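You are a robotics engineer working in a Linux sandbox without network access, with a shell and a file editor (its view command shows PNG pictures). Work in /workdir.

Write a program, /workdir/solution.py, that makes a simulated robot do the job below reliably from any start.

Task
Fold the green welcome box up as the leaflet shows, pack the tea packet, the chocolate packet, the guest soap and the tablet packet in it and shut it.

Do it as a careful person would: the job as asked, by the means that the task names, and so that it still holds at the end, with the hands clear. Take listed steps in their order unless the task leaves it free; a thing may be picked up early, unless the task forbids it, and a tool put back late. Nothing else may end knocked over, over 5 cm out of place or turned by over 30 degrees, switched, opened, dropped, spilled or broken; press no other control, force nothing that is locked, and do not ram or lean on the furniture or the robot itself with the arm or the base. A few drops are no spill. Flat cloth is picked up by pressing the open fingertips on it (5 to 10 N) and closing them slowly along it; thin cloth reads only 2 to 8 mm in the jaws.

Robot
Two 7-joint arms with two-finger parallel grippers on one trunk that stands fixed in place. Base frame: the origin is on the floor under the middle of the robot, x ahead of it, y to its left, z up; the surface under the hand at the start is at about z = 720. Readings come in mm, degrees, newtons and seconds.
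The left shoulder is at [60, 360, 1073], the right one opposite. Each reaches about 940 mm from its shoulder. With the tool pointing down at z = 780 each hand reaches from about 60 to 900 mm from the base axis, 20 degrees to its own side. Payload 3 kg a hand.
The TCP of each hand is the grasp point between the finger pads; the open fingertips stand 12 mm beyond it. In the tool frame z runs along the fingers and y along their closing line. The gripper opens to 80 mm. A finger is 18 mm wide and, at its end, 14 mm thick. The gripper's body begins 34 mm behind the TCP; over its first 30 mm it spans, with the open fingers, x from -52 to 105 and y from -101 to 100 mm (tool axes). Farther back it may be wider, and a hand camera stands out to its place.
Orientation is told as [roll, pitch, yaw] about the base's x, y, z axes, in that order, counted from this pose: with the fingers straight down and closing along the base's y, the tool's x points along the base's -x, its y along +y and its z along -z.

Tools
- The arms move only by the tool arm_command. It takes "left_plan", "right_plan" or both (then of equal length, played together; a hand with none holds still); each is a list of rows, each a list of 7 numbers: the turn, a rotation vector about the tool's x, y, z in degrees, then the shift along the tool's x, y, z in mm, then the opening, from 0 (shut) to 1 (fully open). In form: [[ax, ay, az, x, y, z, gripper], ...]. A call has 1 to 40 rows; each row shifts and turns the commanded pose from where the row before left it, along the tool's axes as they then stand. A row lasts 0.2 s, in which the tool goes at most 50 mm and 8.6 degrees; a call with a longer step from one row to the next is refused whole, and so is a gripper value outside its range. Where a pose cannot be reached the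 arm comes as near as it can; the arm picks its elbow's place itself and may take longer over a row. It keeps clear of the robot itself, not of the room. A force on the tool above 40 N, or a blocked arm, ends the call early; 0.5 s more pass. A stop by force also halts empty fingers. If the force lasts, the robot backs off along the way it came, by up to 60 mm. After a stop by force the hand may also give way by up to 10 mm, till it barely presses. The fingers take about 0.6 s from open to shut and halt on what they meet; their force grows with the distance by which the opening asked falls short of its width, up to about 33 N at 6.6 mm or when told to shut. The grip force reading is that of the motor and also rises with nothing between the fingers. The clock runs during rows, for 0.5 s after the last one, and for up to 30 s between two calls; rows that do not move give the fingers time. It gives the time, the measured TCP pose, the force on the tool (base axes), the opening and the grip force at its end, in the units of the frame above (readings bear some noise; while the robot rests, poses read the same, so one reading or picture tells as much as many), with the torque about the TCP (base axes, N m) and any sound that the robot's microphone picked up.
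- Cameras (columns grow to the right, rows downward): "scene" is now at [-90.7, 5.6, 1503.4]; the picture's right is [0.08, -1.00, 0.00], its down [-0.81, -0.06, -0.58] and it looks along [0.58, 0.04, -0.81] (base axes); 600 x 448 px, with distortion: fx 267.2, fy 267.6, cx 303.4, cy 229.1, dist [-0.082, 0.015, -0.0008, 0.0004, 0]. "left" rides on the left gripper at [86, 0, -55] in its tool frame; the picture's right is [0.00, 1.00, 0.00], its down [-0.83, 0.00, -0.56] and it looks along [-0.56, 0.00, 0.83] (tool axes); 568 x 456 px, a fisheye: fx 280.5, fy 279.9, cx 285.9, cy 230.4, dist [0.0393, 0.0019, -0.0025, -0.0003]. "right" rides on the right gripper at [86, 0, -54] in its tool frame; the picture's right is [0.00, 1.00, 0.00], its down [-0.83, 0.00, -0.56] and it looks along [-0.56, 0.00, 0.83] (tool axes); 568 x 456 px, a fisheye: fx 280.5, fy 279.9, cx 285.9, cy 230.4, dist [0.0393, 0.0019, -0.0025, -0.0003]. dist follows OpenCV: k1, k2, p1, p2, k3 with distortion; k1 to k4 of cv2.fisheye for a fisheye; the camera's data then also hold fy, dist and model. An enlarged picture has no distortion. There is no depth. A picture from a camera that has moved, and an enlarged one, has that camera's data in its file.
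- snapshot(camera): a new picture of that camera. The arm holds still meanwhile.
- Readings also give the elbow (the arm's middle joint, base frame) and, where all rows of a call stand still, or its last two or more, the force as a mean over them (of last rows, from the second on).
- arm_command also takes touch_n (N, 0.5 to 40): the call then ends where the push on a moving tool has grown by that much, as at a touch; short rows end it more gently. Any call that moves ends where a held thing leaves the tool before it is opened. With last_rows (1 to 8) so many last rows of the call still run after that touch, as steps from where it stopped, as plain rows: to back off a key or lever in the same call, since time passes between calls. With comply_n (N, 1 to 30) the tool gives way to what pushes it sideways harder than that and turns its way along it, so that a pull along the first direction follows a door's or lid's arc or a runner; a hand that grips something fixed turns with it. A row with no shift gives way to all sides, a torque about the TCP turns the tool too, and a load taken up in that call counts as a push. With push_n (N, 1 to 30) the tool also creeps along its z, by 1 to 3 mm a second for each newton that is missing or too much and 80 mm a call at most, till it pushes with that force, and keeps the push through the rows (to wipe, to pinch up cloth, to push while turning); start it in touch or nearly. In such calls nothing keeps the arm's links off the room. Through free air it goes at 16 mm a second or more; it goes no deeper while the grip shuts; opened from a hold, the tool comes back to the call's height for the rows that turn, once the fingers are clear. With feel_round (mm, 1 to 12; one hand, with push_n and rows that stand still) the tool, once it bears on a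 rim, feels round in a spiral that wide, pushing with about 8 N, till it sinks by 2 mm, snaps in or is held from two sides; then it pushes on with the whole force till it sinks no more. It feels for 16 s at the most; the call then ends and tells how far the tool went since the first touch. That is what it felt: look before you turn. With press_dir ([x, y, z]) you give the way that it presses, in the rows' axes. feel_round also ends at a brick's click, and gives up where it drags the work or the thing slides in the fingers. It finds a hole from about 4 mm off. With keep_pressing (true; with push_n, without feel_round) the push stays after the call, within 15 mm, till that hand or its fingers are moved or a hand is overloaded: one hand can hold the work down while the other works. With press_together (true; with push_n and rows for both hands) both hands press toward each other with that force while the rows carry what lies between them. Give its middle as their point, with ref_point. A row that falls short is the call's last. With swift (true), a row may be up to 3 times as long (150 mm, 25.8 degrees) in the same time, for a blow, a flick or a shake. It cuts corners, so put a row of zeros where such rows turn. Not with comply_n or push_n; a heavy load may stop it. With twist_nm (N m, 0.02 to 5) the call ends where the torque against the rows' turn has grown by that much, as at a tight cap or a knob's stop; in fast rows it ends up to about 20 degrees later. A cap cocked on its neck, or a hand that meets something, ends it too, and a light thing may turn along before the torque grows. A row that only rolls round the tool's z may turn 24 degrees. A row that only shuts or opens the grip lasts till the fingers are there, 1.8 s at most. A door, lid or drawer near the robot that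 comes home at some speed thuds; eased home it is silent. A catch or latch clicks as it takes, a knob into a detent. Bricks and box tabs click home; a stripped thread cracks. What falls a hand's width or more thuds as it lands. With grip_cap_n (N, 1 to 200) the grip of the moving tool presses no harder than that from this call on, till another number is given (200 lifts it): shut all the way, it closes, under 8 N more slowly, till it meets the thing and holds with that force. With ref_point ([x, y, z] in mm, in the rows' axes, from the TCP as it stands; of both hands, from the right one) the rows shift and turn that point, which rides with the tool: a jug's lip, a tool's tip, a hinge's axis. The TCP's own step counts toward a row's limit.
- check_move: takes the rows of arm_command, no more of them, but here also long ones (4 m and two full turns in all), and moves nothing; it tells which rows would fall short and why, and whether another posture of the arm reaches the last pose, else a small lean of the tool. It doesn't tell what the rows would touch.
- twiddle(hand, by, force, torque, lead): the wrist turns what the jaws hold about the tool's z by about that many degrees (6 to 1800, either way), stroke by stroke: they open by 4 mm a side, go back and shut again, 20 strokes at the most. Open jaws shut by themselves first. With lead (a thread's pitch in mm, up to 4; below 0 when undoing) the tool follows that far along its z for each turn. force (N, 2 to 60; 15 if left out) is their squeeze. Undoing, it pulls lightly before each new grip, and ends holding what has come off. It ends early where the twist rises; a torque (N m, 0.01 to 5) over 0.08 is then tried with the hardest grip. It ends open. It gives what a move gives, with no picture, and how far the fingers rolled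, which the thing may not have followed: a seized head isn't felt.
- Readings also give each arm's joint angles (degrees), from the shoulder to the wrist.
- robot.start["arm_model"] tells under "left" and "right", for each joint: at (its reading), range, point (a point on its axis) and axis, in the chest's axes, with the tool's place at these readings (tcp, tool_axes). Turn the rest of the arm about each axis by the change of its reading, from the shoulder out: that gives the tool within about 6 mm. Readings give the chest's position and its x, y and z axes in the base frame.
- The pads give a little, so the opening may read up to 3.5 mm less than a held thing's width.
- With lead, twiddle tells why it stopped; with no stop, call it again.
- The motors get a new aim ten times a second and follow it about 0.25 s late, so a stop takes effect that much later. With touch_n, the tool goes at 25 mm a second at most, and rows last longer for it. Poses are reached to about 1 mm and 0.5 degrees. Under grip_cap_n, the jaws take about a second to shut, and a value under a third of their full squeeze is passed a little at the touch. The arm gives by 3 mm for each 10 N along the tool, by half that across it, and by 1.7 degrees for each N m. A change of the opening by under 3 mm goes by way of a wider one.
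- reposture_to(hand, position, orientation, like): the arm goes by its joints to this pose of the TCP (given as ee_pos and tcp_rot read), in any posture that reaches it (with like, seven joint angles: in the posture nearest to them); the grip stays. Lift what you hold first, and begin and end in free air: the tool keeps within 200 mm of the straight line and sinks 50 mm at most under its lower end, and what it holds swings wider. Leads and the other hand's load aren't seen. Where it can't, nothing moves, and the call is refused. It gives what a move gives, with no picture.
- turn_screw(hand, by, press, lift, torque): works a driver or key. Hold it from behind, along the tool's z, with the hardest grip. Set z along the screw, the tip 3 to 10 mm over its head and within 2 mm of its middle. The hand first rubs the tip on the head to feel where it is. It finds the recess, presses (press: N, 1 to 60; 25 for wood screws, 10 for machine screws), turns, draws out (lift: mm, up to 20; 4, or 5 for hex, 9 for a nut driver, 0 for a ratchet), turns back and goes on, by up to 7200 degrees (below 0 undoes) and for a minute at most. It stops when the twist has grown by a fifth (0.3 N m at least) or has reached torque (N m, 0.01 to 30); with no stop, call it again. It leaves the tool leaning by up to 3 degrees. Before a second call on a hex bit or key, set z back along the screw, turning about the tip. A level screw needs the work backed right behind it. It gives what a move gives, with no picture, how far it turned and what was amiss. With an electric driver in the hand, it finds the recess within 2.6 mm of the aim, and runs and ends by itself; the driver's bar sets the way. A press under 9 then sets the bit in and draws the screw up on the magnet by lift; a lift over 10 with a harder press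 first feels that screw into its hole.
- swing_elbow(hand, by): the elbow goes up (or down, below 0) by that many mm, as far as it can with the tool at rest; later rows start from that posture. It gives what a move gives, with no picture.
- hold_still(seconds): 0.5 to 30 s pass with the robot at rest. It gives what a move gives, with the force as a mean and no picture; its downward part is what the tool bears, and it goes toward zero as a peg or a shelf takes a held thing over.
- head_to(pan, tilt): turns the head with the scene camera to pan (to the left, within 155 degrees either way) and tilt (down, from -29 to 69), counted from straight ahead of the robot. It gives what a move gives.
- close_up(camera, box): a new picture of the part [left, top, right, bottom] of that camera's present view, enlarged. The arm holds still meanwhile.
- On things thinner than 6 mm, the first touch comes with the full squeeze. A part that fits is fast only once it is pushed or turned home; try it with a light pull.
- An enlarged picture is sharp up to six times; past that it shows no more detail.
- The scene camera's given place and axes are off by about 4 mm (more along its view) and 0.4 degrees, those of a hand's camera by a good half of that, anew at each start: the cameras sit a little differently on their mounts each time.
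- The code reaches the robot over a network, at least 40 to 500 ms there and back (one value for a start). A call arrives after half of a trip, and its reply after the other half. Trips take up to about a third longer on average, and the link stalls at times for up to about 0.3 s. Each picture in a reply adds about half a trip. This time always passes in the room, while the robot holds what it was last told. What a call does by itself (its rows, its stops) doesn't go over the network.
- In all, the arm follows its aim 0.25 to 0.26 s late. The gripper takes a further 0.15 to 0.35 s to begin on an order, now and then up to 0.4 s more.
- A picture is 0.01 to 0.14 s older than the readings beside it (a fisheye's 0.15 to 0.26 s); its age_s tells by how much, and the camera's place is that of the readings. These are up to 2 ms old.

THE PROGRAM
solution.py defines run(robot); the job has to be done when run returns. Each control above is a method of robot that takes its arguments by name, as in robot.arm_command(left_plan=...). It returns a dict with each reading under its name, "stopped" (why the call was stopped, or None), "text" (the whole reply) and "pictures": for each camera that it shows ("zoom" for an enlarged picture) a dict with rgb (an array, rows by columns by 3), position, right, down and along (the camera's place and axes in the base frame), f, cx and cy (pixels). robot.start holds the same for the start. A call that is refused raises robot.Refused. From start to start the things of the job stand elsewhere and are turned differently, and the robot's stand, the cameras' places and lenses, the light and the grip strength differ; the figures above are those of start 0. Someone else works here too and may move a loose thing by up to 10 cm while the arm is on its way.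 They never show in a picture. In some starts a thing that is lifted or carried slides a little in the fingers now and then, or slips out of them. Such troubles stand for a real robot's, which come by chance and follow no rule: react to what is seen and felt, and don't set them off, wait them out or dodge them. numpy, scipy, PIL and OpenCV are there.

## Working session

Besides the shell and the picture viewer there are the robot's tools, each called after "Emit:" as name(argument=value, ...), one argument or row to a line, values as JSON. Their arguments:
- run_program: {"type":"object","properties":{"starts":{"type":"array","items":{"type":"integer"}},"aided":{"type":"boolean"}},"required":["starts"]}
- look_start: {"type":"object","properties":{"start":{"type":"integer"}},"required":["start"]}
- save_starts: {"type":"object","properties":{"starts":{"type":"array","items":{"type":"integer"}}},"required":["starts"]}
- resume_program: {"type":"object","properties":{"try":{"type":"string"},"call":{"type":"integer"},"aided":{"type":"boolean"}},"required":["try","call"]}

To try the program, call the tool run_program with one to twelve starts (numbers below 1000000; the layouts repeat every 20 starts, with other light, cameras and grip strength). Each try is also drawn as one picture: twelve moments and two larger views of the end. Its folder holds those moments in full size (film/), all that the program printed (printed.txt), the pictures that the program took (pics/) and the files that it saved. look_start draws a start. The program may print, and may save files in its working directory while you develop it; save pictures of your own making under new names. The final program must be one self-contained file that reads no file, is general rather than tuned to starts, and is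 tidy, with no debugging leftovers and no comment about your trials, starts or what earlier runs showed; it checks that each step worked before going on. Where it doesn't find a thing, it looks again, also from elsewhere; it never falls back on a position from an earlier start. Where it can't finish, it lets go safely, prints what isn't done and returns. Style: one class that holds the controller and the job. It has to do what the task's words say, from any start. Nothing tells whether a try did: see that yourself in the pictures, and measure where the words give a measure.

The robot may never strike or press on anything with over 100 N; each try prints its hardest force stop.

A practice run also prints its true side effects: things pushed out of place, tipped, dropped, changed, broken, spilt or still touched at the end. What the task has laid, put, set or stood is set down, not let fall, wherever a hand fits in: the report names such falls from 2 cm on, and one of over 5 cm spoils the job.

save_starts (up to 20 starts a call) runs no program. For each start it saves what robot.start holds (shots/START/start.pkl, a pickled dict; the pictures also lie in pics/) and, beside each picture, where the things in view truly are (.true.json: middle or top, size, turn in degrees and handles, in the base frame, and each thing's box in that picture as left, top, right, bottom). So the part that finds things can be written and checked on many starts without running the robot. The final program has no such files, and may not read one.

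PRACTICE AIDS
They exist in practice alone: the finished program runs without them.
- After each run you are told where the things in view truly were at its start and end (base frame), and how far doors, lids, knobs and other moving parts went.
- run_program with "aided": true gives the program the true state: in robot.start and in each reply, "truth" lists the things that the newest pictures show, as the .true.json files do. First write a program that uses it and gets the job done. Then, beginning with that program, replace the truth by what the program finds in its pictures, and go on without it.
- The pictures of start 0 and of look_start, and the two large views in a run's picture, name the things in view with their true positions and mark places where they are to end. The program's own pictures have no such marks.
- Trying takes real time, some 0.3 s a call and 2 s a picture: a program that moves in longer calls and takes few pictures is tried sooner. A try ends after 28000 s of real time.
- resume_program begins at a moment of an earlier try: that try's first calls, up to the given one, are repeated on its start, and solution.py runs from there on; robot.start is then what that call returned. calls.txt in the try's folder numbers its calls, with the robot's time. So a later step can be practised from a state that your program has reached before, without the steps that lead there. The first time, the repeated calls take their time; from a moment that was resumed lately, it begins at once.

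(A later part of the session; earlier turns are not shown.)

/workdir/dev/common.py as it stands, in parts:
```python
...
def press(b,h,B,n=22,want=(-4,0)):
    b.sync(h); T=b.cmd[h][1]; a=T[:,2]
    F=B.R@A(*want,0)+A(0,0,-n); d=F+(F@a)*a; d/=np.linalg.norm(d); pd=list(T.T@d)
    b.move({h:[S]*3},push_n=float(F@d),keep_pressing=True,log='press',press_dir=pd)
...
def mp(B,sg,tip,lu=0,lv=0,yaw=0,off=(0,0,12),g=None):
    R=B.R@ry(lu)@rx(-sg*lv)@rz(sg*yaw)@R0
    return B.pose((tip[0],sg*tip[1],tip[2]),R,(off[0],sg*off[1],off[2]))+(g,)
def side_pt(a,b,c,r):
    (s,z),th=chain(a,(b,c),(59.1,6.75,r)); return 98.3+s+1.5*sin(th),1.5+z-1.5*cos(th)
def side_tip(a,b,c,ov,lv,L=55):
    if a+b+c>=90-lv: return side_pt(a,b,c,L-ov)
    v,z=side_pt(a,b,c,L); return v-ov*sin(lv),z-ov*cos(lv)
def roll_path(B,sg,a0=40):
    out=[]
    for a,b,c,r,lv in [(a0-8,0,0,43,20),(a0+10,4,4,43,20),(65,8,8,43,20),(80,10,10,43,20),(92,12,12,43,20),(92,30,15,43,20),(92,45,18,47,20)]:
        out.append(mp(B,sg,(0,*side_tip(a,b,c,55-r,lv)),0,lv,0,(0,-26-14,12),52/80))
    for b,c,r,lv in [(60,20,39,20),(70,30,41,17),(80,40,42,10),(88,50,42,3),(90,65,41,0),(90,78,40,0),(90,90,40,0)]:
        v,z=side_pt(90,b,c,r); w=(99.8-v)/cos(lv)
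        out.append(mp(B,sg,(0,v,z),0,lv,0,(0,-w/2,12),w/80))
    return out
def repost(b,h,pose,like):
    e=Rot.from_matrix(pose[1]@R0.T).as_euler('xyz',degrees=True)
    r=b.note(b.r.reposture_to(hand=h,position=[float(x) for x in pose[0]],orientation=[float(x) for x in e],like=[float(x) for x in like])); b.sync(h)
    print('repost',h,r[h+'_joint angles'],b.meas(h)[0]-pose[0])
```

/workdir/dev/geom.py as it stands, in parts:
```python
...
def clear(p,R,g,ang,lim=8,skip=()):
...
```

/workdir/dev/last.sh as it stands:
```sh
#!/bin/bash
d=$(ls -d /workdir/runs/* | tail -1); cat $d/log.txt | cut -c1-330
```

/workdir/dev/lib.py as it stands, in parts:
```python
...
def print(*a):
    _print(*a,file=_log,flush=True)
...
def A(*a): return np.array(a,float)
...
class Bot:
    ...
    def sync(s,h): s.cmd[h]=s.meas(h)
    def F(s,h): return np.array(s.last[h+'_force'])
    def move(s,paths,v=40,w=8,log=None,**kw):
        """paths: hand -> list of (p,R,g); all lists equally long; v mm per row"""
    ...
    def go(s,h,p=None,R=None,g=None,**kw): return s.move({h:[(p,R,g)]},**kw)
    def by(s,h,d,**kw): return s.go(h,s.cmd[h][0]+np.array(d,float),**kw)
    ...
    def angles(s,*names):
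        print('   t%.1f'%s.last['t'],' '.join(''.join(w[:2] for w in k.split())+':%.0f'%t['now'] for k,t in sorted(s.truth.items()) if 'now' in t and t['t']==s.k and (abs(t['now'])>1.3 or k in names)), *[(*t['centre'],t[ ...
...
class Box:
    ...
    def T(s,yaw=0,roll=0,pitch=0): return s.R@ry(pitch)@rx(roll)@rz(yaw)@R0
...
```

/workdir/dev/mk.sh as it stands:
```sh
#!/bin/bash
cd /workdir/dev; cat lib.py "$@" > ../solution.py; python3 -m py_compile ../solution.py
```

View /workdir/start0/pics/000_scene.png

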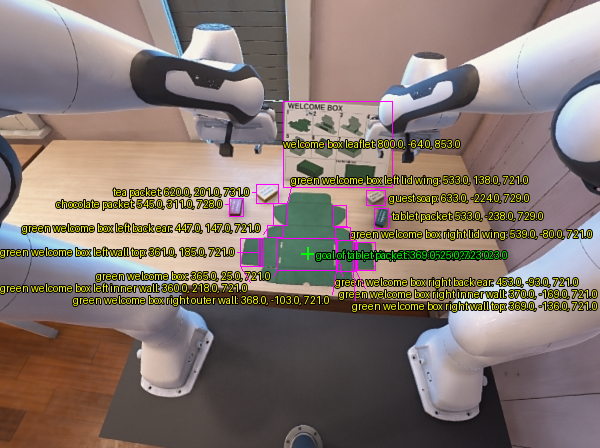

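View /workdir/runs/052_start0/film.png

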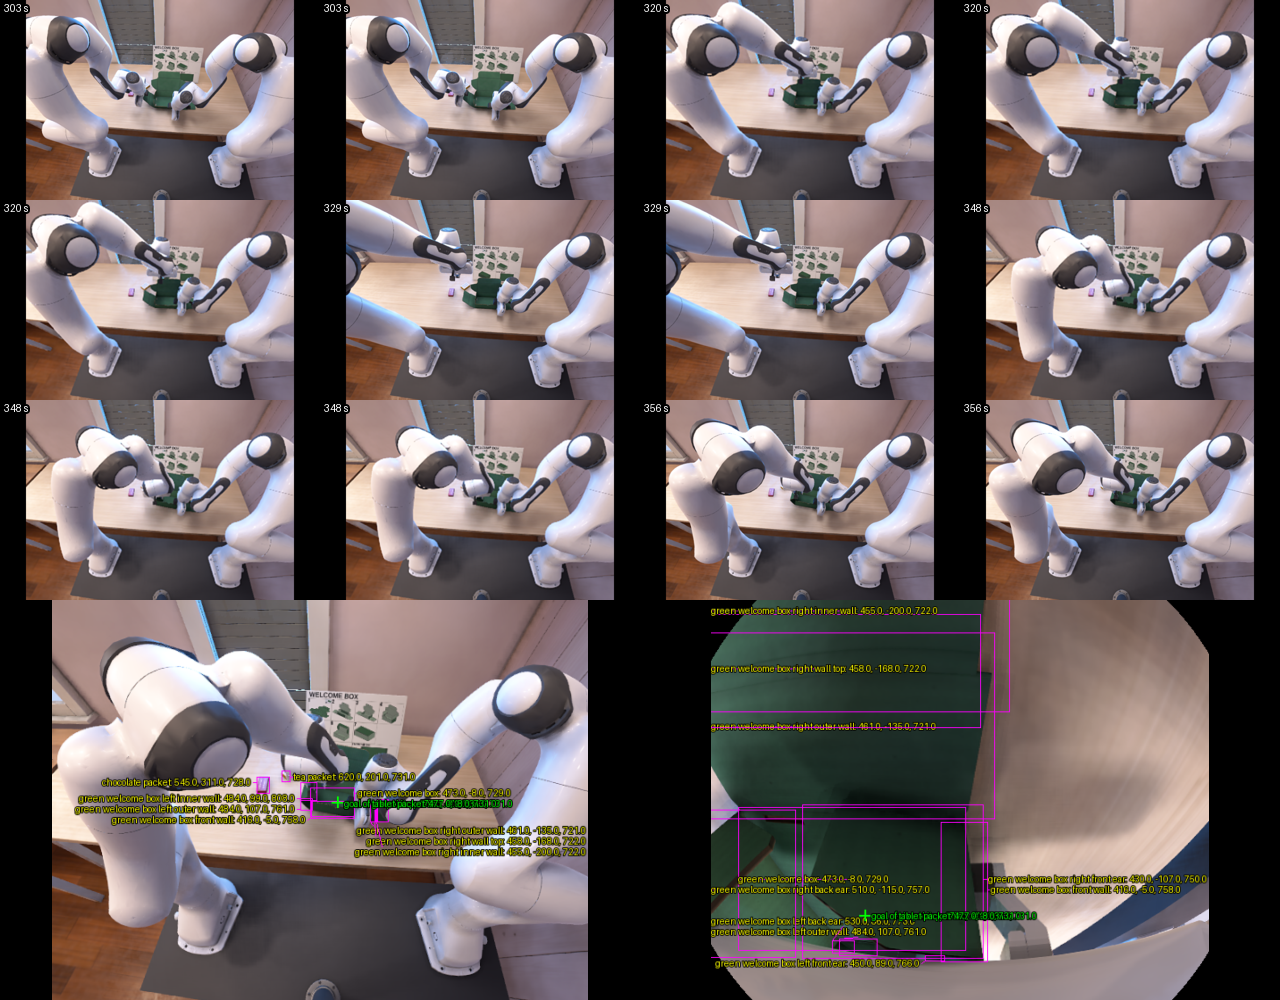

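View /workdir/runs/052_start0/01_brace.png

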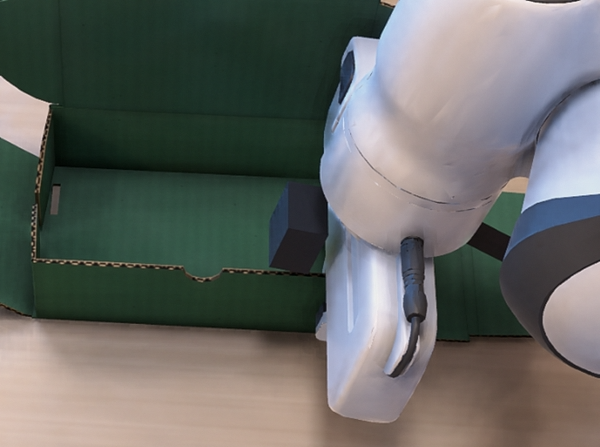

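```bash
cd /workdir/dev; cat > t9.py <<'E'
from lib import *
import geom
exec(open('common.py').read())
B=Box(0,0,0)
def roll_path(B,sg,a0=40,u=0,lu=0):
    out=[]
    for a,b,c,r,lv in [(a0-8,0,0,43,20),(a0+10,4,4,43,20),(65,8,8,43,20),(80,10,10,43,20),(92,12,12,43,20),(92,30,15,43,20),(92,45,18,47,20)]:
        out.append((mp(B,sg,(u,*side_tip(a,b,c,55-r,lv)),lu,lv,0,(0,-26-14,12),52/80),(a,b,c)))
    for b,c,r,lv in [(60,20,39,20),(70,30,41,17),(80,40,42,10),(88,50,42,3),(90,65,41,0),(90,78,40,0),(90,90,40,0)]:
        v,z=side_pt(90,b,c,r); w=(99.8-v)/cos(lv)
        out.append((mp(B,sg,(u,v,z),lu,lv,0,(0,-w/2,12),w/80),(90,b,c)))
    return out
for u,lu in ((0,0),(-10,0),(-8,-6)):
  print(u,lu)
  for (p,R,g),(a,b,c) in roll_path(B,1,45,u,lu):
    ang=dict(front=90,back=90,feL=88,beL=88,feR=85,beR=85,oL=min(a,90),tL=b,iL=c)
    print('  ',a,b,c,p-A(0,0,720),round(g*80),geom.clear(p,R,g,ang,12,skip=('tL',)))
E
python3 t9.py
```

```text
0 0
   37 0 0 [  0.  233.3  59.4] 52 {'tip-/iL': -1.2, 'shank-/iL': 2.6}
   55 4 4 [  0.  199.6  90.3] 52 {'tip-/iL': -0.2, 'shank-/iL': 3.0}
   65 8 8 [  0.  175.2 101.3] 52 {'tip-/iL': 0.2, 'shank-/iL': 3.7}
   80 10 10 [  0.  144.3 106.7] 52 {'tip-/iL': 0.3, 'shank-/iL': 5.8}
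   92 12 12 [  0.  118.8 104. ] 52 {'block/wL': 3.4, 'tip-/iL': -2.9, 'shank-/iL': 6.2}
   92 30 15 [  0.  103.9  94.3] 52 {'block/wL': 3.0, 'wrist/flap': 10.6, 'tip-/iL': -2.7, 'shank-/iL': 10.2}
   92 45 18 [ 0. 91. 84.] 52 {'block/lid': 4.0, 'block/wL': 3.0, 'wrist/flap': 5.0, 'tip+/oL': 11.9, 'tip-/iL': -2.6}
   90 60 20 [ 0.  81.2 75.2] 48 {'block/lid': 3.0, 'block/wL': 3.0, 'wrist/lid': 9.8, 'wrist/flap': 5.0, 'tip+/feL': 8.5, 'tip+/beL': 8.5, 'tip+/oL': 0.5, 'tip+/iL': 8.2, 'tip-/iL': 0.2}
   90 70 30 [ 0.  79.1 61.3] 51 {'block/lid': 3.0, 'block/wL': 3.0, 'wrist/lid': 5.0, 'wrist/flap': 5.0, 'wrist/wL': 5.8, 'tip+/feL': 1.6, 'tip+/beL': 1.6, 'tip+/oL': 0.3, 'tip+/iL': 12.0, 'shank+/oL': 8.4, 'tip-/iL': 0.3}
   90 80 40 [ 0.  79.2 49.9] 46 {'block/lid': 3.0, 'block/wL': 3.0, 'wrist/lid': 5.0, 'wrist/flap': 5.0, 'wrist/wL': 5.0, 'tip+/feL': 1.7, 'tip+/beL': 1.7, 'tip+/oL': 0.1, 'shank+/feL': 9.3, 'shank+/beL': 9.3, 'shank+/oL': 6.3, 'tip-/iL': 0.9}
   90 88 50 [ 0.  81.7 41.6] 38 {'block/lid': 3.0, 'block/wL': 3.0, 'wrist/lid': 5.0, 'wrist/flap': 5.0, 'wrist/wL': 5.0, 'tip+/feL': 1.6, 'tip+/beL': 1.6, 'tip+/oL': 0.0, 'shank+/feL': 5.8, 'shank+/beL': 5.8, 'shank+/oL': 4.1, 'shank+/iL': 11.4, 'tip-/iL': 0.9}
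   90 90 65 [ 0.  86.3 36.1] 27 {'body/feL': 11.6, 'body/beL': 11.6, 'body/oL': 8.0, 'body/iL': 8.0, 'block/lid': 3.0, 'block/wL': 3.0, 'wrist/lid': 5.0, 'wrist/flap': 5.0, 'wrist/wL': 5.0, 'tip+/feL': 1.5, 'tip+/beL': 1.5, 'tip+/oL': 0.0, 'shank+/feL': 4.5, 'shank+/beL': 4.5, 'shank+/oL': 3.0, 'shank+/iL': 9.8, 'tip-/iL': 0.3, 'shank-/iL': 10.6}
   90 90 78 [ 0.  90.8 33.8] 18 {'body/feL': 9.3, 'body/beL': 9.3, 'body/oL': 5.7, 'body/iL': 5.7, 'block/lid': 3.0, 'block/wL': 3.0, 'wrist/lid': 5.0, 'wrist/flap': 5.0, 'wrist/wL': 5.0, 'tip+/feL': 1.5, 'tip+/beL': 1.5, 'tip+/oL': -0.0, 'tip+/iL': 10.9, 'shank+/feL': 4.5, 'shank+/beL': 4.5, 'shank+/oL': 3.0, 'shank+/iL': 9.8, 'tip-/iL': -0.0, 'shank-/iL': 6.9}
   90 90 90 [ 0.  94.9 32.6] 10 {'body/feL': 8.1, 'body/beL': 8.1, 'body/oL': 4.5, 'body/iL': 4.5, 'block/lid': 3.0, 'block/wL': 3.0, 'wrist/lid': 5.0, 'wrist/flap': 5.0, 'wrist/wL': 5.0, 'tip+/feL': 1.5, 'tip+/beL': 1.5, 'tip+/oL': 0.0, 'tip+/iL': 6.8, 'shank+/feL': 4.5, 'shank+/beL': 4.5, 'shank+/oL': 3.0, 'shank+/iL': 9.8, 'tip-/feL': 5.1, 'tip-/beL': 5.1, 'tip-/oL': 6.8, 'tip-/iL': -0.0, 'shank-/feL': 8.1, 'shank-/beL': 8.1, 'shank-/oL': 9.8, 'shank-/iL': 3.0}
-10 0
   37 0 0 [-10.  233.3  59.4] 52 {'tip-/iL': -1.2, 'shank-/iL': 2.6}
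   55 4 4 [-10.  199.6  90.3] 52 {'tip-/iL': -0.2, 'shank-/iL': 3.0}
   65 8 8 [-10.  175.2 101.3] 52 {'tip-/iL': 0.2, 'shank-/iL': 3.7}
   80 10 10 [-10.  144.3 106.7] 52 {'tip-/iL': 0.3, 'shank-/iL': 5.8}
   92 12 12 [-10.  118.8 104. ] 52 {'tip-/iL': -2.9, 'shank-/iL': 6.2}
   92 30 15 [-10.  103.9  94.3] 52 {'tip-/iL': -2.7, 'shank-/iL': 10.2}
   92 45 18 [-10.  91.  84.] 52 {'tip+/oL': 11.9, 'tip-/iL': -2.6}
   90 60 20 [-10.   81.2  75.2] 48 {'tip+/feL': 4.0, 'tip+/oL': 0.5, 'tip+/iL': 8.2, 'tip-/iL': 0.2}
   90 70 30 [-10.   79.1  61.3] 51 {'tip+/feL': 1.6, 'tip+/beL': 6.2, 'tip+/oL': 0.3, 'tip+/iL': 12.0, 'shank+/oL': 8.4, 'tip-/iL': 0.3}
   90 80 40 [-10.   79.2  49.9] 46 {'tip+/feL': 1.7, 'tip+/beL': 6.2, 'tip+/oL': 0.1, 'shank+/feL': 8.2, 'shank+/oL': 6.3, 'tip-/iL': 0.9}
   90 88 50 [-10.   81.7  41.6] 38 {'tip+/feL': 1.6, 'tip+/beL': 6.2, 'tip+/oL': 0.0, 'shank+/feL': 5.7, 'shank+/beL': 8.3, 'shank+/oL': 4.1, 'shank+/iL': 11.4, 'tip-/iL': 0.9}
   90 90 65 [-10.   86.3  36.1] 27 {'body/feL': 11.6, 'body/oL': 8.0, 'body/iL': 8.0, 'tip+/feL': 1.5, 'tip+/beL': 6.2, 'tip+/oL': 0.0, 'shank+/feL': 4.5, 'shank+/beL': 6.7, 'shank+/oL': 3.0, 'shank+/iL': 9.8, 'tip-/iL': 0.3, 'shank-/iL': 10.6}
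   90 90 78 [-10.   90.8  33.8] 18 {'body/feL': 9.3, 'body/beL': 11.6, 'body/oL': 5.7, 'body/iL': 5.7, 'tip+/feL': 1.5, 'tip+/beL': 6.2, 'tip+/oL': -0.0, 'tip+/iL': 10.9, 'shank+/feL': 4.5, 'shank+/beL': 6.7, 'shank+/oL': 3.0, 'shank+/iL': 9.8, 'tip-/iL': -0.0, 'shank-/iL': 6.9}
   90 90 90 [-10.   94.9  32.6] 10 {'body/feL': 8.1, 'body/beL': 10.6, 'body/oL': 4.5, 'body/iL': 4.5, 'tip+/feL': 1.5, 'tip+/beL': 6.2, 'tip+/oL': 0.0, 'tip+/iL': 6.8, 'shank+/feL': 4.5, 'shank+/beL': 6.7, 'shank+/oL': 3.0, 'shank+/iL': 9.8, 'tip-/feL': 4.8, 'tip-/beL': 8.2, 'tip-/oL': 6.8, 'tip-/iL': -0.0, 'shank-/feL': 7.7, 'shank-/beL': 9.7, 'shank-/oL': 9.8, 'shank-/iL': 3.0}
-8 -6
   37 0 0 [ -7.7 233.3  59.4] 52 {'tip-/iL': -1.5, 'shank-/iL': 1.5}
   55 4 4 [ -7.7 199.6  90.4] 52 {'tip-/iL': -0.5, 'shank-/iL': 1.9}
   65 8 8 [ -7.7 175.2 101.4] 52 {'tip-/iL': -0.1, 'shank-/iL': 2.6}
   80 10 10 [ -7.7 144.3 106.7] 52 {'tip-/iL': 0.2, 'shank-/iL': 4.6}
   92 12 12 [ -7.7 118.8 104. ] 52 {'tip-/iL': -2.9, 'shank-/iL': 5.1}
   92 30 15 [ -7.7 103.9  94.3] 52 {'tip-/iL': -2.7, 'shank-/iL': 9.1}
   92 45 18 [-7.7 91.  84. ] 52 {'tip+/oL': 11.8, 'tip-/iL': -2.6}
   90 60 20 [-8.3 81.2 75.2] 48 {'tip+/feL': 5.0, 'tip+/oL': 0.3, 'tip+/iL': 7.9, 'tip-/iL': -0.6}
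   90 70 30 [-8.4 79.1 61.3] 51 {'tip+/feL': 1.6, 'tip+/beL': 3.2, 'tip+/oL': 0.0, 'tip+/iL': 11.7, 'shank+/oL': 8.3, 'tip-/iL': -0.2}
   90 80 40 [-8.8 79.2 49.9] 46 {'tip+/feL': 1.7, 'tip+/beL': 3.7, 'tip+/oL': 0.0, 'shank+/feL': 8.1, 'shank+/oL': 6.2, 'tip-/iL': 0.1}
   90 88 50 [-9.2 81.7 41.6] 38 {'body/oL': 9.1, 'body/iL': 9.2, 'tip+/feL': 1.6, 'tip+/beL': 4.2, 'tip+/oL': 0.0, 'shank+/feL': 5.7, 'shank+/beL': 8.6, 'shank+/oL': 4.0, 'shank+/iL': 11.4, 'tip-/iL': 0.1}
   90 90 65 [-9.3 86.3 36. ] 27 {'body/feL': 8.0, 'body/oL': 4.4, 'body/iL': 4.4, 'tip+/feL': 1.5, 'tip+/beL': 4.4, 'tip+/oL': 0.0, 'shank+/feL': 4.5, 'shank+/beL': 6.7, 'shank+/oL': 3.0, 'shank+/iL': 9.8, 'tip-/iL': 0.3, 'shank-/iL': 10.1}
   90 90 78 [-9.3 90.8 33.7] 18 {'body/front': 11.1, 'body/feL': 5.7, 'body/oL': 2.1, 'body/iL': 2.1, 'tip+/feL': 1.5, 'tip+/beL': 4.5, 'tip+/oL': -0.0, 'tip+/iL': 10.7, 'shank+/feL': 4.5, 'shank+/beL': 6.7, 'shank+/oL': 3.0, 'shank+/iL': 9.8, 'tip-/iL': -0.0, 'shank-/iL': 6.5}
   90 90 90 [-9.3 94.9 32.5] 10 {'body/front': 10.8, 'body/feL': 4.5, 'body/oL': 0.9, 'body/iL': 0.9, 'tip+/feL': 1.5, 'tip+/beL': 4.4, 'tip+/oL': 0.0, 'tip+/iL': 6.8, 'shank+/feL': 4.5, 'shank+/beL': 6.7, 'shank+/oL': 3.0, 'shank+/iL': 9.8, 'tip-/feL': 4.8, 'tip-/beL': 6.9, 'tip-/oL': 6.8, 'tip-/iL': -0.0, 'shank-/feL': 7.7, 'shank-/beL': 9.7, 'shank-/oL': 9.8, 'shank-/iL': 3.0}
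```

```bash
cd /workdir/dev; python3 - <<'E'
s=open('common.py').read()
s=s.replace("def roll_path(B,sg,a0=40):","def roll_path(B,sg,a0=40,u=-12):").replace("mp(B,sg,(0,*side_tip(a,b,c,55-r,lv))","mp(B,sg,(u,*side_tip(a,b,c,55-r,lv))").replace("out.append(mp(B,sg,(0,v,z),0,lv,0,(0,-w/2,12),w/80))","out.append(mp(B,sg,(u,v,z),0,lv,0,(0,-w/2,12),w/80))")
open('common.py','w').write(s)
E
cat > e36.py <<'E'
def run(robot):
    b=Bot(robot); B=Box(463,-4.5,0.5); sg=1; P=L; H=Rr
    pd=list(b.cmd[H][1].T@A(0,0,-1))
    b.move({H:[(None,None,0)]*4},push_n=8,keep_pressing=True,press_dir=pd,log='shut'); b.angles()
    press(b,H,B,16,(0,0)); b.angles()
    W=roll_path(B,sg,45)
    b.go(P,g=W[0][2]); repost(b,P,(W[0][0]+A(0,15,30),W[0][1]),[39,22,-20,144,76,27,-52])
    b.move({P:W[:1]},v=15); b.sync(P)
    for i,j in ((1,5),(5,7),(7,8),(8,9),(9,10),(10,11),(11,12),(12,13),(13,14)):
        r=b.move({P:[w for w in W[i:j]]+[S]*2},v=8,log=f'W{j}'); b.angles()
        if r['stopped']: break
    b.go(P,g=0,log='shut'); b.angles()
    b.go(P,g=.5); b.angles(); b.by(P,[0,0,70]); b.angles()
E
./mk.sh common.py steps.py e36.py
```

```text
(no output)
```

Emit:
resume_program(
  try="052_start0",
  call=158,
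  aided=true,
)

```text
start 0: the program ran to its end; ended at 360 s after 17 calls; force stops 0; side effects: wb box front is still touched; picture: runs/053_start0/film.png
truly, at the start (base frame, mm): green welcome box middle [365.0, 25.0, 721.0], turned -89.0 degrees; tea packet middle [620.0, 201.0, 731.0], turned 140.0 degrees; green welcome box inside top [369.0, 25.0, 723.0], turned -89.0 degrees; chocolate packet middle [545.0, 311.0, 728.0], turned -176.0 degrees; guest soap middle [633.0, -224.0, 729.0], turned -53.0 degrees; tablet packet middle [533.0, -238.0, 729.0], turned 161.0 degrees; green welcome box right lid wing middle [539.0, -80.0, 721.0], turned to 0.0 degrees (shut 90.0, open 0.0); green welcome box right back ear middle [453.0, -93.0, 721.0], turned to 0.0 degrees (shut 90.0, open 0.0); welcome box leaflet middle [800.0, -64.0, 853.0], turned -91.0 degrees; green welcome box right inner wall middle [370.0, -169.0, 721.0], turned to 0.0 degrees (shut 90.0, open 0.0); green welcome box left back ear middle [447.0, 147.0, 721.0], turned to 0.0 degrees (shut 90.0, open 0.0); green welcome box right wall top middle [369.0, -136.0, 721.0], turned to 0.0 degrees (shut 90.0, open 0.0); green welcome box left lid wing middle [533.0, 138.0, 721.0], turned to 0.0 degrees (shut 90.0, open 0.0); green welcome box left inner wall middle [360.0, 218.0, 721.0], turned to 0.0 degrees (shut 90.0, open 0.0); green welcome box left wall top middle [361.0, 185.0, 721.0], turned to 0.0 degrees (shut 90.0, open 0.0); green welcome box right outer wall middle [368.0, -103.0, 721.0], turned to -0.0 degrees (shut 90.0, open 0.0)
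truly, at the end (base frame, mm): green welcome box middle [464.0, -6.0, 722.0], turned -90.0 degrees; tea packet middle [620.0, 201.0, 731.0], turned 140.0 degrees; green welcome box inside top [468.0, -6.0, 723.0], turned -90.0 degrees; chocolate packet middle [545.0, 311.0, 728.0], turned -176.0 degrees; green welcome box right front ear middle [433.0, -107.0, 749.0], turned to 75.7 degrees (shut 90.0, open 0.0); green welcome box left inner wall middle [464.0, 104.0, 787.0], turned to 62.4 degrees (shut 90.0, open 0.0); green welcome box left wall top middle [464.0, 130.0, 771.0], turned to 40.2 degrees (shut 90.0, open 0.0); green welcome box left front ear middle [433.0, 90.0, 749.0], turned to 88.0 degrees (shut 90.0, open 0.0); green welcome box front wall middle [409.0, -6.0, 751.0], turned to 91.7 degrees (shut 90.0, open 0.0); green welcome box right outer wall middle [465.0, -134.0, 722.0], turned to 0.4 degrees (shut 90.0, open 0.0); green welcome box left outer wall middle [464.0, 111.0, 745.0], turned to 50.9 degrees (shut 90.0, open 0.0); green welcome box left back ear middle [503.0, 95.0, 754.0], turned to 77.1 degrees (shut 90.0, open 0.0); green welcome box left lid wing middle [544.0, 103.0, 834.0], turned to 0.0 degrees (shut 90.0, open 0.0); green welcome box right back ear middle [504.0, -109.0, 754.0], turned to 70.9 degrees (shut 90.0, open 0.0); green welcome box right wall top middle [465.0, -166.0, 722.0], turned to -0.3 degrees (shut 90.0, open 0.0); green welcome box right inner wall middle [465.0, -199.0, 722.0], turned to 0.3 degrees (shut 90.0, open 0.0)
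truly, parts that move: green welcome box right lid wing turns from 90 (shut) to 0 (open) degrees: 0 at the start, 0 to 0.1 on the way, 0.1 at the end; green welcome box right back ear turns from 90 (shut) to 0 (open) degrees: 0 at the start, 0 to 76.5 on the way, 70.9 at the end; green welcome box right inner wall turns from 90 (shut) to 0 (open) degrees: 0 at the start, 0 to 0.3 on the way, 0.3 at the end; green welcome box left back ear turns from 90 (shut) to 0 (open) degrees: 0 at the start, 0 to 90 on the way, 77.1 at the end; green welcome box right wall top turns from 90 (shut) to 0 (open) degrees: 0 at the start, -0.4 to 0 on the way, -0.3 at the end; green welcome box left lid wing turns from 90 (shut) to 0 (open) degrees: 0 at the start, 0 to 0 on the way, 0 at the end; green welcome box left inner wall turns from 90 (shut) to 0 (open) degrees: 0 at the start, 0 to 112.4 on the way, 62.4 at the end; green welcome box left wall top turns from 90 (shut) to 0 (open) degrees: 0 at the start, 0 to 72.6 on the way, 40.2 at the end
```

```bash
cd /workdir/dev; ./last.sh
```

```text
t330.4 shut r [408.6 -83.4 748.9] err[0. 0. 0.] 0.0d F[-0.2  0.2  6.8] g2.4 
   t330.4 bawa:88 frwa:91 lebaea:83 lefrea:87 ribaea:75 rifrea:76 (465.0, -6.0, 722.0, -90.0, 0)
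t331.7 press r [408.8 -83.5 748.9] err[0. 0. 0.] 0.0d F[-0.8  0.4 16.4] g2.5 
   t331.7 bawa:88 frwa:91 lebaea:83 lefrea:87 ribaea:75 rifrea:76 (465.0, -6.0, 722.0, -90.0, 0)
repost left [42.3, 13.1, -24.6, 150.3, 67.7, 26.5, -44.7] [-0.6  0.3  0. ]
t341.2 W5 l [451.2 112.9 823.5] err[ 1.2 -1.3 -0.5] 0.1d F[-0.1  1.4 -0.6] g52.2 
   t341.2 frwa:92 lebaea:90 lefrea:90 leinwa:9 leouwa:90 lewato:18 ribaea:74 rifrea:76 (465.0, -6.0, 722.0, -90.0, 0)
t343.5 W7 l [451.3  85.1 804.5] err[ 1.1 -1.3  0.5] 0.2d F[-0.6  1.4  1.2] g52.1 
   t343.5 frwa:92 lebaea:90 lefrea:90 leinwa:11 leouwa:90 lewato:53 ribaea:74 rifrea:76 (465.0, -6.0, 722.0, -90.0, 0)
t345.0 W8 l [450.9  74.9 796.2] err[ 0.6 -1.7  1. ] 0.3d F[0.2 1.7 4.1] g48.5 
   t345.0 frwa:92 lebaea:90 lefrea:90 leinwa:12 leouwa:90 lewato:65 ribaea:73 rifrea:76 (465.0, -6.0, 722.0, -90.0, 0)
t347.0 W9 l [451.6  72.9 782.6] err[ 1.3 -1.6  1.3] 0.5d F[0.5 0.4 2.6] g51.1 
   t347.0 bawa:88 frwa:92 lebaea:90 lefrea:90 leinwa:31 leouwa:90 lewato:68 ribaea:72 rifrea:76 (465.0, -6.0, 721.0, -90.0, 0)
t348.4 W10 l [450.6  73.2 770.8] err[ 0.3 -1.4  0.9] 0.3d F[0.4 1.  2.9] g46.4 
   t348.4 bawa:88 frwa:91 lebaea:90 lefrea:90 leinwa:47 leouwa:89 lewato:73 ribaea:72 rifrea:76 (465.0, -6.0, 721.0, -90.0, 0)
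t349.8 W11 l [451.1  75.4 762.9] err[ 0.8 -1.7  1.3] 0.5d F[0.6 0.8 1.5] g37.4 
   t349.8 bawa:82 frwa:91 lebaea:89 lefrea:90 leinwa:66 leouwa:89 lewato:72 ribaea:71 rifrea:76 (465.0, -6.0, 721.0, -90.0, 0)
t351.3 W12 l [451.8  80.8 757.2] err[ 1.6 -0.9  1.1] 0.4d F[0.2 3.3 2.4] g26.0 
   t351.3 bawa:82 frwa:91 lebaea:89 lefrea:90 leinwa:84 leouwa:89 lewato:72 ribaea:71 rifrea:76 (465.0, -6.0, 721.0, -90.0, 0)
t353.5 W13 l [451.4  84.7 754.1] err[ 1.2 -1.5  0.3] 0.4d F[-1.2 -1.5 -0.4] g18.1 
   t353.5 bawa:82 frwa:91 lebaea:89 lefrea:90 leinwa:98 leouwa:89 lewato:70 ribaea:71 rifrea:76 (465.0, -7.0, 721.0, -90.0, 0)
t355.9 W14 l [450.9  88.9 753. ] err[ 0.7 -1.4  0.4] 0.2d F[-0.6  0.   1. ] g9.9 
   t355.9 bawa:82 frwa:92 lebaea:90 lefrea:90 leinwa:111 leouwa:90 lewato:68 ribaea:71 rifrea:76 (465.0, -6.0, 722.0, -90.0, 0)
t356.8 shut l [450.9  89.3 753. ] err[ 0.7 -1.   0.4] 0.2d F[-1.2  2.1  2. ] g9.1 
   t356.8 bawa:82 frwa:92 lebaea:90 lefrea:90 leinwa:112 leouwa:90 lewato:68 ribaea:71 rifrea:76 (465.0, -6.0, 721.0, -90.0, 0)
   t358.2 bawa:82 frwa:92 lebaea:89 lefrea:90 leinwa:97 leouwa:89 lewato:62 ribaea:71 rifrea:76 (465.0, -6.0, 721.0, -90.0, 0)
   t359.5 frwa:92 lebaea:77 lefrea:88 leinwa:62 leouwa:51 lewato:40 ribaea:71 rifrea:76 (464.0, -6.0, 722.0, -90.0, 0)
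```

```bash
cd /workdir/dev; tail -8 ../runs/053_start0/calls.txt; cat > e37.py <<'E'
def run(robot):
    b=Bot(robot); B=Box(465,-6,0); sg=1; P=L; H=Rr
    b.g[P]=10/80
    for k in range(5):
        r=b.move({P:[(b.cmd[P][0]+A(0,0,-2),None,None),S]},v=2,log='down'); b.angles()
        if r['stopped'] or b.F(P)[2]>22: break
    b.go(P,g=0,log='shut'); b.angles()
    b.move({P:[S]*4},push_n=20,log='push'); b.angles()
    b.go(P,g=.5); b.angles(); b.by(P,[0,0,70]); b.angles()
E
./mk.sh common.py steps.py e37.py
```

```text
168 348.4 s arm_command
169 349.8 s arm_command
170 351.3 s arm_command
171 353.5 s arm_command
172 355.9 s arm_command
173 356.8 s arm_command
174 358.2 s arm_command
175 359.5 s arm_command
```

Emit:
resume_program(
  try="053_start0",
  call=172,
  aided=true,
)

```text
start 0: the program ran to its end; ended at 367 s after 9 calls; force stops 1, the hardest at 40 N; side effects: wb box front is still touched; picture: runs/054_start0/film.png
truly, at the start (base frame, mm): green welcome box middle [365.0, 25.0, 721.0], turned -89.0 degrees; tea packet middle [620.0, 201.0, 731.0], turned 140.0 degrees; green welcome box inside top [369.0, 25.0, 723.0], turned -89.0 degrees; chocolate packet middle [545.0, 311.0, 728.0], turned -176.0 degrees; guest soap middle [633.0, -224.0, 729.0], turned -53.0 degrees; tablet packet middle [533.0, -238.0, 729.0], turned 161.0 degrees; green welcome box right lid wing middle [539.0, -80.0, 721.0], turned to 0.0 degrees (shut 90.0, open 0.0); green welcome box right back ear middle [453.0, -93.0, 721.0], turned to 0.0 degrees (shut 90.0, open 0.0); welcome box leaflet middle [800.0, -64.0, 853.0], turned -91.0 degrees; green welcome box right inner wall middle [370.0, -169.0, 721.0], turned to 0.0 degrees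 (shut 90.0, open 0.0); green welcome box left back ear middle [447.0, 147.0, 721.0], turned to 0.0 degrees (shut 90.0, open 0.0); green welcome box right wall top middle [369.0, -136.0, 721.0], turned to 0.0 degrees (shut 90.0, open 0.0); green welcome box left lid wing middle [533.0, 138.0, 721.0], turned to 0.0 degrees (shut 90.0, open 0.0); green welcome box left inner wall middle [360.0, 218.0, 721.0], turned to 0.0 degrees (shut 90.0, open 0.0); green welcome box left wall top middle [361.0, 185.0, 721.0], turned to 0.0 degrees (shut 90.0, open 0.0); green welcome box right outer wall middle [368.0, -103.0, 721.0], turned to -0.0 degrees (shut 90.0, open 0.0)
truly, at the end (base frame, mm): green welcome box middle [464.0, -6.0, 722.0], turned -90.0 degrees; tea packet middle [620.0, 201.0, 731.0], turned 140.0 degrees; green welcome box inside top [468.0, -6.0, 723.0], turned -90.0 degrees; chocolate packet middle [545.0, 311.0, 728.0], turned -176.0 degrees; tablet packet middle [557.0, -250.0, 729.0], turned 154.0 degrees; green welcome box left inner wall middle [464.0, 102.0, 786.0], turned to 65.6 degrees (shut 90.0, open 0.0); green welcome box right front ear middle [433.0, -107.0, 749.0], turned to 75.7 degrees (shut 90.0, open 0.0); green welcome box left wall top middle [464.0, 129.0, 771.0], turned to 40.8 degrees (shut 90.0, open 0.0); green welcome box left front ear middle [433.0, 90.0, 749.0], turned to 88.1 degrees (shut 90.0, open 0.0); green welcome box left outer wall middle [464.0, 111.0, 745.0], turned to 51.1 degrees (shut 90.0, open 0.0); green welcome box front wall middle [408.0, -6.0, 751.0], turned to 91.8 degrees (shut 90.0, open 0.0); green welcome box left back ear middle [502.0, 95.0, 754.0], turned to 77.1 degrees (shut 90.0, open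 0.0); green welcome box right outer wall middle [465.0, -134.0, 722.0], turned to 0.4 degrees (shut 90.0, open 0.0); green welcome box left lid wing middle [544.0, 103.0, 834.0], turned to 0.0 degrees (shut 90.0, open 0.0); green welcome box right back ear middle [504.0, -109.0, 754.0], turned to 70.8 degrees (shut 90.0, open 0.0); green welcome box right wall top middle [465.0, -167.0, 722.0], turned to -0.3 degrees (shut 90.0, open 0.0)
truly, parts that move: green welcome box right lid wing turns from 90 (shut) to 0 (open) degrees: 0 at the start, 0 to 0.1 on the way, 0.1 at the end; green welcome box right back ear turns from 90 (shut) to 0 (open) degrees: 0 at the start, 0 to 75.3 on the way, 70.8 at the end; green welcome box right inner wall turns from 90 (shut) to 0 (open) degrees: 0 at the start, 0 to 0.3 on the way, 0.3 at the end; green welcome box left back ear turns from 90 (shut) to 0 (open) degrees: 0 at the start, 0 to 90 on the way, 77.1 at the end; green welcome box right wall top turns from 90 (shut) to 0 (open) degrees: 0 at the start, -0.3 to 0 on the way, -0.3 at the end; green welcome box left lid wing turns from 90 (shut) to 0 (open) degrees: 0 at the start, 0 to 0 on the way, 0 at the end; green welcome box left inner wall turns from 90 (shut) to 0 (open) degrees: 0 at the start, 0 to 113 on the way, 65.6 at the end; green welcome box left wall top turns from 90 (shut) to 0 (open) degrees: 0 at the start, 0 to 72.1 on the way, 40.8 at the end
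```

```bash
cd /workdir/dev; ./last.sh
```

```text
t356.3 down l [451.   86.7 751.4] err[ 0.  -1.6 -0.2] 0.4d F[ 0.9  4.4 -0.9] g13.4 
   t356.3 bawa:82 frwa:92 lebaea:90 lefrea:90 leinwa:109 leouwa:90 lewato:65 ribaea:71 rifrea:76 (464.0, -6.0, 722.0, -90.0, 0)
t357.3 down l [451.7  87.5 750.7] err[ 0.7 -0.8  1.1] 0.2d F[0.5 3.  2.4] g10.2 
   t357.3 bawa:82 frwa:92 lebaea:90 lefrea:90 leinwa:113 leouwa:90 lewato:66 ribaea:71 rifrea:76 (465.0, -7.0, 722.0, -90.0, 0)
t358.4 down l [451.8  87.4 750.3] err[ 0.8 -0.9  2.7] 0.3d F[0.2 5.  6.5] g10.3 
   t358.4 bawa:82 frwa:92 lebaea:90 lefrea:90 leinwa:112 leouwa:90 lewato:66 ribaea:71 rifrea:76 (465.0, -7.0, 721.0, -90.0, 0)
t359.4 down l [451.8  87.3 750.2] err[ 0.8 -1.   4.6] 0.4d F[-2.   6.   9.9] g10.4 
   t359.4 bawa:82 frwa:91 lebaea:90 lefrea:90 leinwa:111 leouwa:90 lewato:67 ribaea:71 rifrea:76 (465.0, -7.0, 721.0, -90.0, 0)
t360.5 down l [451.9  87.3 750. ] err[ 0.9 -1.   6.4] 0.4d F[-0.8  3.7 15.4] g10.9 
   t360.5 bawa:82 frwa:91 lebaea:90 lefrea:90 leinwa:111 leouwa:90 lewato:68 ribaea:71 rifrea:76 (465.0, -7.0, 722.0, -90.0, 0)
t362.3 shut l [451.7  88.2 750. ] err[ 0.7 -0.1  6.4] 0.5d F[-1.5  4.6 16.7] g9.2 
   t362.3 bawa:82 frwa:91 lebaea:90 lefrea:90 leinwa:112 leouwa:90 lewato:68 ribaea:71 rifrea:76 (465.0, -7.0, 722.0, -90.0, 0)
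t363.8 push l [451.7  88.2 750. ] err[0. 0. 0.] 0.0d F[-2.4  5.  18.7] g9.1 
   t363.8 bawa:82 frwa:91 lebaea:90 lefrea:90 leinwa:112 leouwa:90 lewato:68 ribaea:71 rifrea:76 (465.0, -7.0, 722.0, -90.0, 0)
   t366.0 bawa:82 frwa:92 lebaea:89 lefrea:90 leinwa:96 leouwa:89 lewato:64 ribaea:71 rifrea:76 (465.0, -6.0, 722.0, -90.0, 0)
   t367.1 frwa:92 lebaea:77 lefrea:88 leinwa:66 leouwa:51 lewato:41 ribaea:71 rifrea:76 (464.0, -6.0, 722.0, -90.0, 0)
```

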